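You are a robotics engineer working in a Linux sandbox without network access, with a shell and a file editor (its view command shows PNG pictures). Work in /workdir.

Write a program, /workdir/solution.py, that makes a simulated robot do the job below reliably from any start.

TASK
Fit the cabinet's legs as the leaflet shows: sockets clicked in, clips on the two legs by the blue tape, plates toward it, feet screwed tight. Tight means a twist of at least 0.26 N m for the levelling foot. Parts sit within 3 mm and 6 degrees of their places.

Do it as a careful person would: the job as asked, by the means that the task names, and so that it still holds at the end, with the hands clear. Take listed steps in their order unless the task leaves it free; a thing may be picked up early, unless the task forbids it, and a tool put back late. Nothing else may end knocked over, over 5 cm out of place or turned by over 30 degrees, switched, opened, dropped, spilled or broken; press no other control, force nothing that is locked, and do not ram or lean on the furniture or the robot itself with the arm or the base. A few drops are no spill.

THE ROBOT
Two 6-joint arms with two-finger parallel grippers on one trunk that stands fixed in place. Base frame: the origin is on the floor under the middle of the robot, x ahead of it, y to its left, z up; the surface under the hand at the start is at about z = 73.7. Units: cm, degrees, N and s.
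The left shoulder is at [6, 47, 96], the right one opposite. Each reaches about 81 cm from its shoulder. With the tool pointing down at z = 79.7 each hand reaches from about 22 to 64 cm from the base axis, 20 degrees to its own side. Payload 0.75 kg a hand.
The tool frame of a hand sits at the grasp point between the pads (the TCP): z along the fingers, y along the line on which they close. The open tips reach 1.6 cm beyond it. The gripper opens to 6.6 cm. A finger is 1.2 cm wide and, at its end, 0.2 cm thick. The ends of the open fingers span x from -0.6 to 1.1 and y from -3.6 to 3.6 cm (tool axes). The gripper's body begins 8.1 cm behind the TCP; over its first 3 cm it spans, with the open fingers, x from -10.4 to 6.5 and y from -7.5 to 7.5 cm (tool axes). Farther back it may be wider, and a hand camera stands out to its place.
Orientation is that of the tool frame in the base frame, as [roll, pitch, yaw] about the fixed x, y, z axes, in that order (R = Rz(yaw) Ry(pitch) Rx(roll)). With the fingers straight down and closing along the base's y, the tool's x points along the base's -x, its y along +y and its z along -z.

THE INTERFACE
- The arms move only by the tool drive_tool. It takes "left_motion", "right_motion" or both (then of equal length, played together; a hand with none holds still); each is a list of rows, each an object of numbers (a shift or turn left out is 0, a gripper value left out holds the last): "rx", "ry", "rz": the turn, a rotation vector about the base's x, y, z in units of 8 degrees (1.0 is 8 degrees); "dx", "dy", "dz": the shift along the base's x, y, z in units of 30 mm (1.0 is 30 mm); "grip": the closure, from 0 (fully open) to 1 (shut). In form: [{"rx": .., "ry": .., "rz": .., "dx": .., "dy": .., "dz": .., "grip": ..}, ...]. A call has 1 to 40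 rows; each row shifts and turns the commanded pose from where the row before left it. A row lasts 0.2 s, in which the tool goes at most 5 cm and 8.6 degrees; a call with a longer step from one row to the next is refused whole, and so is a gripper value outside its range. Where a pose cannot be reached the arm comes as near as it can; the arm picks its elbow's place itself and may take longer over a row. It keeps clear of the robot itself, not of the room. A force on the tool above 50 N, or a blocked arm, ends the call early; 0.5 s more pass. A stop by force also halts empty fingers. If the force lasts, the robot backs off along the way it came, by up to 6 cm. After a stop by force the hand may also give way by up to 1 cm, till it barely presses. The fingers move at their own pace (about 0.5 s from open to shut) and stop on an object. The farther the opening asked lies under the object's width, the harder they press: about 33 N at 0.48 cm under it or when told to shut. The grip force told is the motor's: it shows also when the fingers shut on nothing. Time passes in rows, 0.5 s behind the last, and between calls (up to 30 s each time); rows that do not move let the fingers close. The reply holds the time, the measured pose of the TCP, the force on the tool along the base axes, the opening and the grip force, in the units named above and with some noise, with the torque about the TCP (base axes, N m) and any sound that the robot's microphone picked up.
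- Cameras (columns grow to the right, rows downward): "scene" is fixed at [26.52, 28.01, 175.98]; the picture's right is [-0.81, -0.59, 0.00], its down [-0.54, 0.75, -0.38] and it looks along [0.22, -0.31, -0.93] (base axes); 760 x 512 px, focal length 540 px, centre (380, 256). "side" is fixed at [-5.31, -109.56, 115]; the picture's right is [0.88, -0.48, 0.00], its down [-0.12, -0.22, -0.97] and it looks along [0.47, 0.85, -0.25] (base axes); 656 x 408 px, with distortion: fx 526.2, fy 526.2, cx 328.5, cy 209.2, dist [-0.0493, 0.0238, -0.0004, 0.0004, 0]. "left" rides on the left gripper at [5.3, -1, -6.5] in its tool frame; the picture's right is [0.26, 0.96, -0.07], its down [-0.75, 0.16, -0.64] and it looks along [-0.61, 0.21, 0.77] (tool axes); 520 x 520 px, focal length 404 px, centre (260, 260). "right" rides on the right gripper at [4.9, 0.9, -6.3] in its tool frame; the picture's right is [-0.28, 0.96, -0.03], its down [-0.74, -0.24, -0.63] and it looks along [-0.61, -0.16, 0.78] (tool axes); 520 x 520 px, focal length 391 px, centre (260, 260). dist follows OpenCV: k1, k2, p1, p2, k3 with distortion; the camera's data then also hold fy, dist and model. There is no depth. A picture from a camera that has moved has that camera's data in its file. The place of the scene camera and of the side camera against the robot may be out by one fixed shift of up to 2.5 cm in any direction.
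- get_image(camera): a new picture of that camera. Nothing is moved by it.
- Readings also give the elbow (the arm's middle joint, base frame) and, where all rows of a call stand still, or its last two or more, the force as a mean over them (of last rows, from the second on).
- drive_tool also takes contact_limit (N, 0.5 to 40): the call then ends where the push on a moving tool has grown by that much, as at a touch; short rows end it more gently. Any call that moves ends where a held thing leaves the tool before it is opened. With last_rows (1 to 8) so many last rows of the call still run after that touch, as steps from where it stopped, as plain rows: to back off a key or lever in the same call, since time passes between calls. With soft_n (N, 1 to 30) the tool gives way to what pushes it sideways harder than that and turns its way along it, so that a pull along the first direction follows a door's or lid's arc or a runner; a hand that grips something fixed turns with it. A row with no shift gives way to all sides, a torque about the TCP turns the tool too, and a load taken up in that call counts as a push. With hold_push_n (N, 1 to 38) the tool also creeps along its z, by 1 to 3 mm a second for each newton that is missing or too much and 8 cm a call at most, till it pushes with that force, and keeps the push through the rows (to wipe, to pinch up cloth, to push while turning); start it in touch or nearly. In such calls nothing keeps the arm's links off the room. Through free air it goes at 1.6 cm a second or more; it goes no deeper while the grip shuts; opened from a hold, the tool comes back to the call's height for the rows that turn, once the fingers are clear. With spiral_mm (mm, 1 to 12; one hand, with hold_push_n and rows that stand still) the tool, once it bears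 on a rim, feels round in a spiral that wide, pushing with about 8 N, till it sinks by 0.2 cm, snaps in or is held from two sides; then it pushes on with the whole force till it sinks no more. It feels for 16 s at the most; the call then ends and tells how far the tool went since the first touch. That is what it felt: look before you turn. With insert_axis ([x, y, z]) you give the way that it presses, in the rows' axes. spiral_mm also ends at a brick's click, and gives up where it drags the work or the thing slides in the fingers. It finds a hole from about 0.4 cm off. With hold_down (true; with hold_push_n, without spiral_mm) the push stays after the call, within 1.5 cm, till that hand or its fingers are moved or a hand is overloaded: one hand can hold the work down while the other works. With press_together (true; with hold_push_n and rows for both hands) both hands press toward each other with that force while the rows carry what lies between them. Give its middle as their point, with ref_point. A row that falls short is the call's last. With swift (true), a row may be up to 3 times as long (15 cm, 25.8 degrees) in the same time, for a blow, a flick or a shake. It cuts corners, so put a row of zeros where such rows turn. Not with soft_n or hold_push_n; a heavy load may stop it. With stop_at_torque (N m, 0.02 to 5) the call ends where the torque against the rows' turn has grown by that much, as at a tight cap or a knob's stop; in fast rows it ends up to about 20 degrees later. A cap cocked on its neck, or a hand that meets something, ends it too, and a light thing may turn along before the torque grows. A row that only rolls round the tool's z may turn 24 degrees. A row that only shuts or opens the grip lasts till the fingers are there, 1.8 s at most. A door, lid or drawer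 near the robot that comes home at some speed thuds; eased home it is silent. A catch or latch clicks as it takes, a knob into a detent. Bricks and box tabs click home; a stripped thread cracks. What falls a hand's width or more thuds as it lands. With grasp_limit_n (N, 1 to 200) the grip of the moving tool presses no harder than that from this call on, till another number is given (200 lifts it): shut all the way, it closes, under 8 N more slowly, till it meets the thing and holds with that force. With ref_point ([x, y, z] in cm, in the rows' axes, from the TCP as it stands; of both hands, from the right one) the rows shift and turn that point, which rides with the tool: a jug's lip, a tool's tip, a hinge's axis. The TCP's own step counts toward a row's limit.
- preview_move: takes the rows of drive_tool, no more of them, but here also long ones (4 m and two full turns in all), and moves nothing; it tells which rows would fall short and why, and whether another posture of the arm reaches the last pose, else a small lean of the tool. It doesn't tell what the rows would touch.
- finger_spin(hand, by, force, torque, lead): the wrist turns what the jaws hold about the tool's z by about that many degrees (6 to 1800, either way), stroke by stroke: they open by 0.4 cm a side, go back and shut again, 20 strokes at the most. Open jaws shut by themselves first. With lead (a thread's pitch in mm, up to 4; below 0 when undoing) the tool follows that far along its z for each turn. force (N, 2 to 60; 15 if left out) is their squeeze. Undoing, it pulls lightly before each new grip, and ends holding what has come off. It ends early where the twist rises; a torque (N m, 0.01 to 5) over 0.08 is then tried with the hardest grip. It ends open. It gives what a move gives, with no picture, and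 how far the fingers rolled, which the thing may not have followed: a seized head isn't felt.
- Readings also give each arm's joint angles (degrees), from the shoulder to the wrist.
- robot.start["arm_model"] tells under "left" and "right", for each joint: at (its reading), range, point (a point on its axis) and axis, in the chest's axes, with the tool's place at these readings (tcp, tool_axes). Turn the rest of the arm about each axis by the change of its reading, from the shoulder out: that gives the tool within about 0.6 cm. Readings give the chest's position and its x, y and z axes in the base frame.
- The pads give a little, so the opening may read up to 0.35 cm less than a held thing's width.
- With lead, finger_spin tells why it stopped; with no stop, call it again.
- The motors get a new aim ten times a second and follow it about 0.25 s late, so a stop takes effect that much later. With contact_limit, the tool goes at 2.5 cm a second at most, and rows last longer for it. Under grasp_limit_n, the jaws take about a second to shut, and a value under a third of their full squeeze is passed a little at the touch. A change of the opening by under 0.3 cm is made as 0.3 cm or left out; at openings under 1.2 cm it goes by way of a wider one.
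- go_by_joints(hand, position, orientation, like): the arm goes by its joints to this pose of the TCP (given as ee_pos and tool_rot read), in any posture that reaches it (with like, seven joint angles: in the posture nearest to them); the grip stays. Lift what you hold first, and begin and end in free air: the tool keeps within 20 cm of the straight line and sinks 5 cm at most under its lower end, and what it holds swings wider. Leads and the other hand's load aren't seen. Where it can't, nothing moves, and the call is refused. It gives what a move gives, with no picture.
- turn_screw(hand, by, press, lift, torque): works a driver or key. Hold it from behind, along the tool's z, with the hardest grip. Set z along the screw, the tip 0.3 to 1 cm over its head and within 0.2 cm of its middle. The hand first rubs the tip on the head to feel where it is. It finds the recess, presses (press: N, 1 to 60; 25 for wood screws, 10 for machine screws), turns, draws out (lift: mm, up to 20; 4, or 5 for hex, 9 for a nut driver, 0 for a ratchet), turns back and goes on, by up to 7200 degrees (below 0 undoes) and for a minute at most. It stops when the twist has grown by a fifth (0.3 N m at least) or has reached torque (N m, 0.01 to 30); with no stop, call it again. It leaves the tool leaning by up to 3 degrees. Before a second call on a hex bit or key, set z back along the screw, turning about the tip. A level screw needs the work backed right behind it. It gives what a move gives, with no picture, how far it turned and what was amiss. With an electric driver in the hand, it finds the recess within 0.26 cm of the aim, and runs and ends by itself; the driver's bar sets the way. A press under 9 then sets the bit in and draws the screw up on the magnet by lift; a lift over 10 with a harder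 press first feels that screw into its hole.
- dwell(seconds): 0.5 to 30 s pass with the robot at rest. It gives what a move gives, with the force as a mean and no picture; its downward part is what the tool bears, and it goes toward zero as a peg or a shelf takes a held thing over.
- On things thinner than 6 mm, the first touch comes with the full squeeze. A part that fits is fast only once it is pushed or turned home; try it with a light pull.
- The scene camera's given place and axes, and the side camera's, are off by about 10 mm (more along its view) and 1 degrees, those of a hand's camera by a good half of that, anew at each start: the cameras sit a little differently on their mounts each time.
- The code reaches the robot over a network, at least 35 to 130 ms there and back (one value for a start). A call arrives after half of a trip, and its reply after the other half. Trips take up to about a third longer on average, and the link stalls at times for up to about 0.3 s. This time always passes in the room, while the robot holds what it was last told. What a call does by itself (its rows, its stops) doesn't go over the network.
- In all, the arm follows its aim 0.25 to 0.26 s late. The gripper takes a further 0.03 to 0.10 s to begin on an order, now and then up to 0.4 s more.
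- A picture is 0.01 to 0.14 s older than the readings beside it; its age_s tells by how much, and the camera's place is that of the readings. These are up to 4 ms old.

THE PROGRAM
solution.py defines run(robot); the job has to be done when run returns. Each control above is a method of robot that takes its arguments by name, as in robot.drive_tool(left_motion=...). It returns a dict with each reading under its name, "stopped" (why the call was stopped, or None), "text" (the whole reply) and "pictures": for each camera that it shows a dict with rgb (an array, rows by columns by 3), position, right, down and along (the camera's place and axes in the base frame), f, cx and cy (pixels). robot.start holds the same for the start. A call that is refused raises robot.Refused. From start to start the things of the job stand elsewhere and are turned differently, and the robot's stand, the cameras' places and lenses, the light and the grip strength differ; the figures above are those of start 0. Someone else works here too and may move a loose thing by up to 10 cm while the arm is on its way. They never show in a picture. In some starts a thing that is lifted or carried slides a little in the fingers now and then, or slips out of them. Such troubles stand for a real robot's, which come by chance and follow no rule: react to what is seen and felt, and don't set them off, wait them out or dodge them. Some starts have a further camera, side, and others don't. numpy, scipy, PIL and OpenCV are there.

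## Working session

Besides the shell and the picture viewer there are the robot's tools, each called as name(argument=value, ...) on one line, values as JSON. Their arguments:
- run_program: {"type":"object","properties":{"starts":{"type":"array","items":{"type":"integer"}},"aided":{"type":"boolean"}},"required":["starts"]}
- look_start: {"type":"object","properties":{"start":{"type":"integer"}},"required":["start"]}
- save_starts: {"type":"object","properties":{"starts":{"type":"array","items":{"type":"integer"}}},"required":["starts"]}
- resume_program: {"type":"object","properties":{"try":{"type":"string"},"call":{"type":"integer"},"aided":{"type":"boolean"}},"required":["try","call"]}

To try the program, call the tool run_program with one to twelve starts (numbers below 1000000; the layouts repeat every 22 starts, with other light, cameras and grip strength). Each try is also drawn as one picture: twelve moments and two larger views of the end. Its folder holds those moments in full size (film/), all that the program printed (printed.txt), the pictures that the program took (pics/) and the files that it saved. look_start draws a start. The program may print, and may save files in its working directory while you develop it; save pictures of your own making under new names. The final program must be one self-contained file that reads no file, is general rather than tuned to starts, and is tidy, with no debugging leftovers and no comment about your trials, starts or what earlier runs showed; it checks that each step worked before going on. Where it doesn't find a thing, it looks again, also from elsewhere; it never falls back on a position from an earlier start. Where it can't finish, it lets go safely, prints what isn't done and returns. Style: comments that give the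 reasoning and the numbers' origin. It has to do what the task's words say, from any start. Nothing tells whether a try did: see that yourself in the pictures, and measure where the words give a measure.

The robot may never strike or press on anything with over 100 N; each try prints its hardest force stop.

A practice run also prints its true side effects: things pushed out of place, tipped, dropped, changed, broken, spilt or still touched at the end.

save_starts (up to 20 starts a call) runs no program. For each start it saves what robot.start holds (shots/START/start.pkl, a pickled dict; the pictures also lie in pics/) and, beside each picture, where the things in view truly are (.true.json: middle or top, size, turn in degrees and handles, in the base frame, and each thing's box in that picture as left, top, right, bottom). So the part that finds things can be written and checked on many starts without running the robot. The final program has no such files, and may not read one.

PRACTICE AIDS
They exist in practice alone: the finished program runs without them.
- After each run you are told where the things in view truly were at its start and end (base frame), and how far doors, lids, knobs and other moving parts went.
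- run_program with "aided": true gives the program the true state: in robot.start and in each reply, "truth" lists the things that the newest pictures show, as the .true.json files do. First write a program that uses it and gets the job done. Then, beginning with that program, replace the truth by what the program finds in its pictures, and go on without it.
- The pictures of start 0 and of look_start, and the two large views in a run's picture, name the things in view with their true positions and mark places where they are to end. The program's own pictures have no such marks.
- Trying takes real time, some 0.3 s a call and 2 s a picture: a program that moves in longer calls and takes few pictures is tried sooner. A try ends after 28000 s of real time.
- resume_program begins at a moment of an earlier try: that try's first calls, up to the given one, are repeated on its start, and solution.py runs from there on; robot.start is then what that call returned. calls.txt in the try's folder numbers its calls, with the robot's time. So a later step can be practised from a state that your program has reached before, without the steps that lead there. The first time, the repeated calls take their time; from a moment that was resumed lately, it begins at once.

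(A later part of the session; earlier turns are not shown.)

```bash
cd /workdir && wc -l src/*.py && cat src/10_geometry.py src/20_arm.py
```

```text
   117 src/10_geometry.py
   304 src/20_arm.py
   149 src/30_shapes.py
   203 src/40_vision.py
   142 src/45_finding.py
    56 src/50_calibration.py
   307 src/60_bench.py
   316 src/70_handling.py
   386 src/80_job.py
  1980 total
import functools
import itertools

import cv2
import numpy as np
from scipy.ndimage import map_coordinates
from scipy.optimize import least_squares
from scipy.spatial.transform import Rotation

# ---------------------------------------------------------------------------
# Geometry. Poses are 4 x 4 matrices; lengths are in cm, angles in degrees.
# ---------------------------------------------------------------------------

UP = np.array([0.0, 0.0, 1.0])
DOWN = np.diag([-1.0, 1.0, -1.0])  # the tool's axes with the fingers straight down
norm = np.linalg.norm
inv = np.linalg.inv


def rot(vector):
    return cv2.Rodrigues(np.radians(np.asarray(vector, float)))[0]


def rotvec(matrix):
    return np.degrees(Rotation.from_matrix(matrix[:3, :3]).as_rotvec())


def rot_y(angle):
    return rot([0, angle, 0])


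def rot_z(angle):
    return rot([0, 0, angle])


def frame(position=(0, 0, 0), axes=np.eye(3)):
    pose = np.eye(4)
    pose[:3, :3], pose[:3, 3] = axes, position
    return pose


def upright(position, yaw):
    return frame(position, rot_z(yaw))


def from_six(six):
    return frame(six[:3], rot(six[3:]))


def to_six(pose):
    return np.r_[pose[:3, 3], rotvec(pose)]


def carry(pose, points):
    return np.asarray(points, float) @ pose[:3, :3].T + pose[:3, 3]


def shifted(pose, shift):
    return frame(pose[:3, 3] + shift, pose[:3, :3])


def raised(pose, height):
    return shifted(pose, UP * height)


def turned(pose, centre, angle):
    """The pose turned about the plumb line through centre."""
    return upright(centre, angle) @ frame(-np.asarray(centre)) @ pose


def spun(pose, angle):
    """The pose turned about its own z."""
    return pose @ upright((0, 0, 0), angle)


def between(a, b, share):
    turn = rotvec(b[:3, :3] @ a[:3, :3].T)
    return frame(a[:3, 3] + (b[:3, 3] - a[:3, 3]) * share, rot(turn * share) @ a[:3, :3])


def heading(vector):
    return float(np.degrees(np.arctan2(vector[1], vector[0])))


def toward(angle):
    return rot_z(angle)[:, 0]


def yaw_of(pose):
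    return heading(pose[:3, 0])


def tilt_of(pose):
    return float(np.degrees(np.arccos(np.clip(pose[2, 2], -1, 1))))


def wrap(angle, period=360.0):
    return (angle + period / 2) % period - period / 2


def unit(vector):
    return vector / np.maximum(norm(vector, axis=-1, keepdims=True), 1e-9)


def leaning(azimuth, lean):
    """Tool axes with the fingers swung up from plumb by lean, toward azimuth."""
    return rot_z(azimuth) @ rot_y(-lean) @ DOWN


class Trouble(Exception):
    """A step that didn't work; its text says which."""


class Stopped(Trouble):
    """A move that the robot ended early."""


# ---------------------------------------------------------------------------
# The arms
# ---------------------------------------------------------------------------

JOINTS = [0, 1, 3, 4, 5, 6]  # the third of the seven readings is a joint that can't move
OPENING = 6.6
FINGER_REACH = 1.75  # beyond the TCP, at the openings used here
STRAIGHTEST = 24.0  # least bend of the elbow: straighter, the arm no longer follows its rows
STAND_EDGE = 16.3  # the x behind which, by preview_move, a hand at table height would meet the robot's stand
HAND_CORNERS = np.array([[6.5, 0, -8.1, 1], [4, 7.5, -8.1, 1], [4, -7.5, -8.1, 1], [-10.4, 0, -8.1, 1]]).T
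# The servos, measured as command minus reading in slow free moves and in touch:
LINK_WEIGHTS = (7.8, 6.9, 8.8)  # N: upper arm, forearm, hand
SAG = np.array([0, 0.165, 0.17, 0.4, 0.4, 0])  # degrees per N m of that weight
STICTION = np.array([0.28, 0.05, 0.4, 0.15, 0.15, 0.29])  # degrees; see Arm.stiction
STIFFNESS = np.array([0.75, 4.6, 4.0, 1.4, 1.4, 0.18])  # N m per degree


class Link:
    """The robot, its newest readings and the sounds heard."""

    def __init__(self, robot):
        self.robot, self.last, self.heard = robot, robot.start, ""

    def call(self, control, **arguments):
        self.last = getattr(self.robot, control)(**arguments)
        self.heard += " ".join(line for line in self.last["text"].lower().split("\n")
                               if not line.startswith(("left", "right", "chest", "t:")))
        return self.last

    def picture(self, camera):
        return self.robot.get_image(camera=camera)["pictures"][camera]


class Arm:
    """One arm: its kinematics as read and as they truly are, and moves that allow for its soft joints."""

    def __init__(self, link, side):
        self.link, self.side = link, side
        start = link.robot.start
        model = start["arm_model"][side]
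        points = np.array(model["point"]) + np.round(start["chest position"], 1)
        self.shoulder = points[1]
        upper, fore = points[3] - points[1], points[5] - points[3]
        self.lengths = norm(upper), norm(fore), norm(np.subtract(model["tcp"], model["point"][5]))
        self.crook = np.degrees(np.arccos(unit(upper) @ unit(fore))) - model["at"][3]
        self.sense = np.sign(model["axis"][0][2])  # the left arm counts its three rolls backward
        self.limits = np.array(model["range"])[JOINTS]
        self.bracket = inv(self.forward(np.array(model["at"])[JOINTS])) @ camera_pose(start["pictures"][side])
        self.upper_ray = unit(np.array([0, -start["pictures"][side]["cy"], start["pictures"][side]["f"]]))
        # What calibration finds: the joints' zero errors, the arm's true base, the camera's true seat.
        self.zero, self.base, self.mount = np.zeros(6), np.eye(4), self.bracket
        self.command = self.forward(self.q)  # rows are relative, so their sum is kept here
        self.trim = np.zeros(6)  # what the servo model misses; learnt while settling
        self.drift = np.zeros(6)  # the way in which each joint was last driven
        self.load = None  # the thing in the fingers, with its pose in the tool's frame

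    # Kinematics

    def chain(self, q):
        """The tool's pose, and each joint's axis and a point on it."""
        waist = rot_z(self.sense * q[0])
        elbow = self.shoulder + waist @ rot_y(q[1] - self.crook)[:, 2] * self.lengths[0]
        fore = waist @ rot_y(q[1] + q[2]) @ rot_z(self.sense * q[3])
        wrist = elbow + fore[:, 2] * self.lengths[1]
        hand = fore @ rot_y(q[4]) @ rot_z(self.sense * q[5])
        axes = [UP * self.sense, waist[:, 1], waist[:, 1],
                fore[:, 2] * self.sense, fore[:, 1], hand[:, 2] * self.sense]
        points = [self.shoulder, self.shoulder, elbow, wrist, wrist, wrist]
        return frame(wrist + hand[:, 2] * self.lengths[2], hand), np.array(axes), np.array(points)

    def forward(self, q):
        return self.chain(q)[0]

    def span(self, bend):
        upper, fore, _ = self.lengths
        return np.sqrt(upper ** 2 + fore ** 2 + 2 * upper * fore * np.cos(np.radians(bend)))

    def wrist(self, poses):
        """From the shoulder to the wrist, at one true pose of the tool or many."""
        return poses[..., :3, 3] - poses[..., :3, 2] * self.lengths[2] - carry(self.base, self.shoulder)

    def slack(self, poses):
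        """How much farther the arm could stretch."""
        return self.span(STRAIGHTEST) - norm(self.wrist(poses), axis=-1)

    def strain(self, poses, most_twist=120.0, spare=1.0):
        """How unwelcome poses are: leaning, twisted, stretched. It is infinite where the arm can't go.

        Plans keep some spare, so that they stay possible when a closer look shifts them."""
        wrist, fingers, slack = self.wrist(poses), poses[..., :3, 2], self.slack(poses)
        out = np.arctan2(wrist[..., 1], wrist[..., 0])
        drop = np.arccos(unit(wrist)[..., 2]) + np.arccos(np.minimum(norm(wrist, axis=-1) / self.span(0), 1))
        fore = np.stack([np.sin(drop) * np.cos(out), np.sin(drop) * np.sin(out), np.cos(drop)], axis=-1)
        pitch = np.degrees(np.arccos(np.clip((fore * fingers).sum(axis=-1), -1, 1)))
        twist = np.abs(wrap(np.degrees(np.arctan2(poses[..., 1, 1], poses[..., 0, 1]) - out) - 90))
        lean = np.degrees(np.arccos(np.clip(-fingers[..., 2], -1, 1)))
        bent = (pitch > 17 + 5 * spare) & (pitch < 120 - 3 * spare)  # a straight wrist is singular
        nearest = (poses[..., 0, :] @ HAND_CORNERS).min(axis=-1)
        possible = (slack > 0.1 + 0.5 * spare) & bent & (twist < most_twist) & (nearest > STAND_EDGE + spare)
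        return np.where(possible, lean / 12 + (twist / 70) ** 2 + 0.7 * np.maximum(2.5 - slack, 0), np.inf)

    def eased(self, pose):
        """The pose, leaning outward as much more as it takes to reach it."""
        for _ in range(20):
            if self.slack(pose) > 0.3:
                break
            pose = frame(pose[:3, 3], rot(toward(self.outward(pose[:3, 3]) - 90) * 1.5) @ pose[:3, :3])
        return pose

    def joints(self, pose):
        """The readings at which the tool truly has this pose, or comes nearest to it."""
        pose = inv(self.base) @ pose
        upper, fore, hand = self.lengths
        wrist = pose[:3, 3] - pose[:3, 2] * hand - self.shoulder
        span = min(norm(wrist), self.span(STRAIGHTEST - 1))
        bend = np.arccos((span ** 2 - upper ** 2 - fore ** 2) / (2 * upper * fore))
        rise = np.arctan2(norm(wrist[:2]), wrist[2]) - np.arctan2(fore * np.sin(bend), upper + fore * np.cos(bend))
        waist = heading(wrist)
        rest = (rot_z(waist) @ rot_y(np.degrees(rise + bend))).T @ pose[:3, :3]
        roll, pitch = heading(rest[:, 2]), tilt_of(rest)
        spin = yaw_of((rot_z(roll) @ rot_y(pitch)).T @ rest)
        return np.array([self.sense * waist, np.degrees(rise) + self.crook, np.degrees(bend) - self.crook,
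                         self.sense * roll, pitch, self.sense * spin]) - self.zero

    def outward(self, point):
        return heading(point[:2] - self.shoulder[:2])

    def wound(self, pose, axis):
        """How far the hand is turned about a plumb axis, from facing outward."""
        return wrap(heading(pose[:3, 1]) - 90 - self.outward(axis))

    def looking(self, axes, target, distance):
        """The tool pose that shows the target amid the part of the picture that the fingers leave free."""
        eye = self.mount[:3, 3]
        tips, rim = unit(UP * FINGER_REACH - eye), self.mount[:3, :3] @ self.upper_ray
        ray = unit(rim + (tips - rim) * max(0.62, 0.3 / norm(tips - rim)))  # a part spans up to 0.5 radians
        return frame(target - axes @ (eye + ray * distance), axes)

    # Readings

    def reading(self, name):
        return np.array(self.link.last[f"{self.side}_{name}"], float)

    @property
    def q(self):
        """The joints. They are told to 0.1 degree (1 mm at the tool), so the finer pose reading refines them."""
        q = self.reading("joint angles")[JOINTS]
        pose, axes, points = self.chain(q)
        read = Rotation.from_euler("xyz", self.reading("tool_rot"), degrees=True).as_matrix()
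        rates = np.vstack([5 * np.radians(np.cross(axes, pose[:3, 3] - points)).T, axes.T, np.eye(6)])
        gaps = np.r_[5 * (self.reading("ee_pos") - pose[:3, 3]), rotvec(read @ pose[:3, :3].T), np.zeros(6)]
        return q + np.linalg.lstsq(rates, gaps, rcond=None)[0]

    @property
    def tool(self):
        return self.base @ self.forward(self.q + self.zero)

    @property
    def gap(self):
        return float(self.reading("finger_gap"))

    @property
    def twist(self):
        """The clockwise torque on what the fingers hold; about their axis, only the last joint's friction is in it."""
        return float(-self.reading("torque") @ self.tool[:3, 2] / -self.tool[2, 2])

    # The servos

    def weight_torques(self, q):
        pose, axes, points = self.chain(q)
        middles = [(points[1] + points[2]) / 2, (points[2] + points[3]) / 2, 0.55 * points[3] + 0.45 * pose[:3, 3]]
        torques = np.zeros(6)
        for middle, weight, count in zip(middles, LINK_WEIGHTS, (2, 3, 6)):
            torques[:count] -= weight * np.cross(axes, middle - points)[:count, 2] / 100
        return torques

    def aim(self, q, drift):
        """The joint command that comes to rest at q when driven the ways of drift."""
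        torques = self.weight_torques(q)
        stiction = STICTION + [0, 0.095 * abs(torques[1]), 0, 0, 0, 0]  # the shoulder's grows with its load
        return q - SAG * torques + stiction * drift + self.trim

    def lead(self, q, force):
        """How far the command has to lie beyond the joints for the tool to exert this force."""
        pose, axes, points = self.chain(q)
        return np.cross(axes, pose[:3, 3] - points) @ force / 100 / STIFFNESS

    def rows(self, commands, grip=None, swift=False):
        rows = []
        for q in commands:
            first, goal = self.command, self.forward(q)
            turn = norm(rotvec(goal[:3, :3] @ first[:3, :3].T)) / (3 if swift else 1)
            count = int(max(norm(goal[:3, 3] - first[:3, 3]) / 4.9, turn / 8.4)) + 1  # a row's limits
            for i in range(count):
                pose = between(first, goal, (i + 1) / count)
                step = np.r_[(pose[:3, 3] - self.command[:3, 3]) / 3,
                             rotvec(pose[:3, :3] @ self.command[:3, :3].T) / 8]
                rows.append(dict(zip(("dx", "dy", "dz", "rx", "ry", "rz"), step.tolist())))
                self.command = pose
        if grip is not None:
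            rows[0]["grip"] = closure(grip)
        return rows

    def drive(self, rows, **options):
        for first in range(0, len(rows), 40):
            reply = self.link.call("drive_tool", **{f"{self.side}_motion": rows[first:first + 40]}, **options)
            if reply["stopped"]:
                self.command = None
                raise Stopped(f"the {self.side} arm was stopped ({reply['stopped']})")

    def play(self, commands, grip=None, **options):
        self.drive(self.rows(commands, grip, options.get("swift")), **options)
        gap = to_six(inv(self.forward(self.q)) @ self.command)
        if norm(gap[:3]) > 9 or norm(gap[3:]) > 20:  # twice what the hardest push opens up
            self.command = None
            raise Trouble(f"the {self.side} arm didn't follow")

    def track(self, poses, push=0.0, way=-UP):
        """Joint commands along true poses, with a push. Each joint is led by its stiction the way it has to go."""
        commands, last = [], self.q
        for pose in poses:
            q = self.joints(pose)
            moves = np.abs(q - last) > 0.06
            self.drift = np.where(moves, np.sign(q - last), self.drift * 0.6)
            last = np.where(moves, q, last)
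            commands.append(self.aim(q, self.drift) + self.lead(q, way * push))
        return commands

    def path(self, goals, pace):
        """Poses, one a row, on straight lines through the goals; pace (cm a row) eases off at both ends."""
        poses = [self.tool] + list(goals)
        lengths = [max(norm(b[:3, 3] - a[:3, 3]), norm(rotvec(b @ inv(a))) * pace / 7.5, 1e-3)
                   for a, b in zip(poses, poses[1:])]
        marks = np.r_[0, np.cumsum(lengths)]
        count = int(marks[-1] / pace) + 3
        steps = np.minimum(np.minimum(np.arange(count) + 1, (count - np.arange(count)) ** 1.5 / 2.5), 2)
        places = np.interp(np.cumsum(steps) / steps.sum() * marks[-1], marks, np.arange(len(poses)))
        legs = np.minimum(places.astype(int), len(goals) - 1)
        return [between(poses[i], poses[i + 1], place - i) for i, place in zip(legs, places)]

    def sweep(self, a, b):
        """Poses on the line from a to b, turning as the joints would, so never through the wrist's stop."""
        first, last = self.joints(a), self.joints(b)
        return [self.eased(frame(between(a, b, share)[:3, 3],
                                 (self.base @ self.forward(first + (last - first) * share + self.zero))[:3, :3]))
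                for share in np.linspace(0, 1, 7)]

    # Moves

    def move(self, *goals, pace=3.5, grip=None, **options):
        self.play(self.track(self.path(goals, pace)), grip, **options)

    def settle(self, goal, within=0.06, point=(0, 0, 0), tries=8):
        """Works the tool's point to within that many cm of its goal, sideways. Only in free air."""
        target = self.joints(goal)
        for attempt in range(tries + 1):
            tool, miss = self.tool, target - self.q
            off = carry(goal, point) - carry(tool, point)
            self.trim = np.clip(self.trim + 0.6 * np.clip(miss, -1, 1) * np.abs(self.drift), -1.2, 1.2)
            near = norm(off[:2]) < within and abs(off[2]) < 2.5 * within
            if near and norm(rotvec(goal @ inv(tool))) < 10 * within or attempt == tries:
                return attempt
            self.drift = np.sign(miss) * (np.abs(miss) > np.array([0.5, 1.5, 1.0, 1.7, 1.7, 4.0]) * within)
            self.play([self.aim(target, self.drift)])

    def jump(self, goal):
        """Goes to a true pose by an absolute order, after which the command is known exactly."""
        pose = self.forward(self.aim(self.joints(goal), 0))
        angles = Rotation.from_matrix(pose[:3, :3]).as_euler("xyz", degrees=True)
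        self.link.call("go_by_joints", hand=self.side, position=pose[:3, 3].tolist(), orientation=angles.tolist(),
                       like=np.insert(self.joints(goal), 2, 0).tolist())
        self.command = pose

    def push(self, pose, force):
        """Bears straight down with that many newtons, where the tool is at or near the pose."""
        q = self.joints(pose)
        self.drift = np.clip(self.lead(q, -UP * force) / 0.3, -1, 1)
        self.play([self.aim(q, self.drift) + self.lead(q, -UP * force)] * 2)

    def relax(self):
        """Takes the force off whatever the tool touches, so that nothing springs when the fingers open."""
        self.drift = np.zeros(6)
        self.play([self.aim(self.q, 0)] * 2)

        self.drive([{"grip": closure(opening)}, {"dx": 0.0}])

    def back_off(self):
        """Rises 3 cm by plain rows, then makes the command known again; a stopped call leaves it unknown."""
        self.drive([{"dz": 0.2}] * 5)
        self.trim = np.zeros(6)
        self.jump(self.eased(self.tool))


def closure(opening):
    return float(np.clip(1 - opening / OPENING, 0, 1))


def camera_pose(picture):
    axes = np.array([picture["right"], picture["down"], picture["along"]], float).T
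    return frame(picture["position"], Rotation.from_matrix(axes).as_matrix())
```

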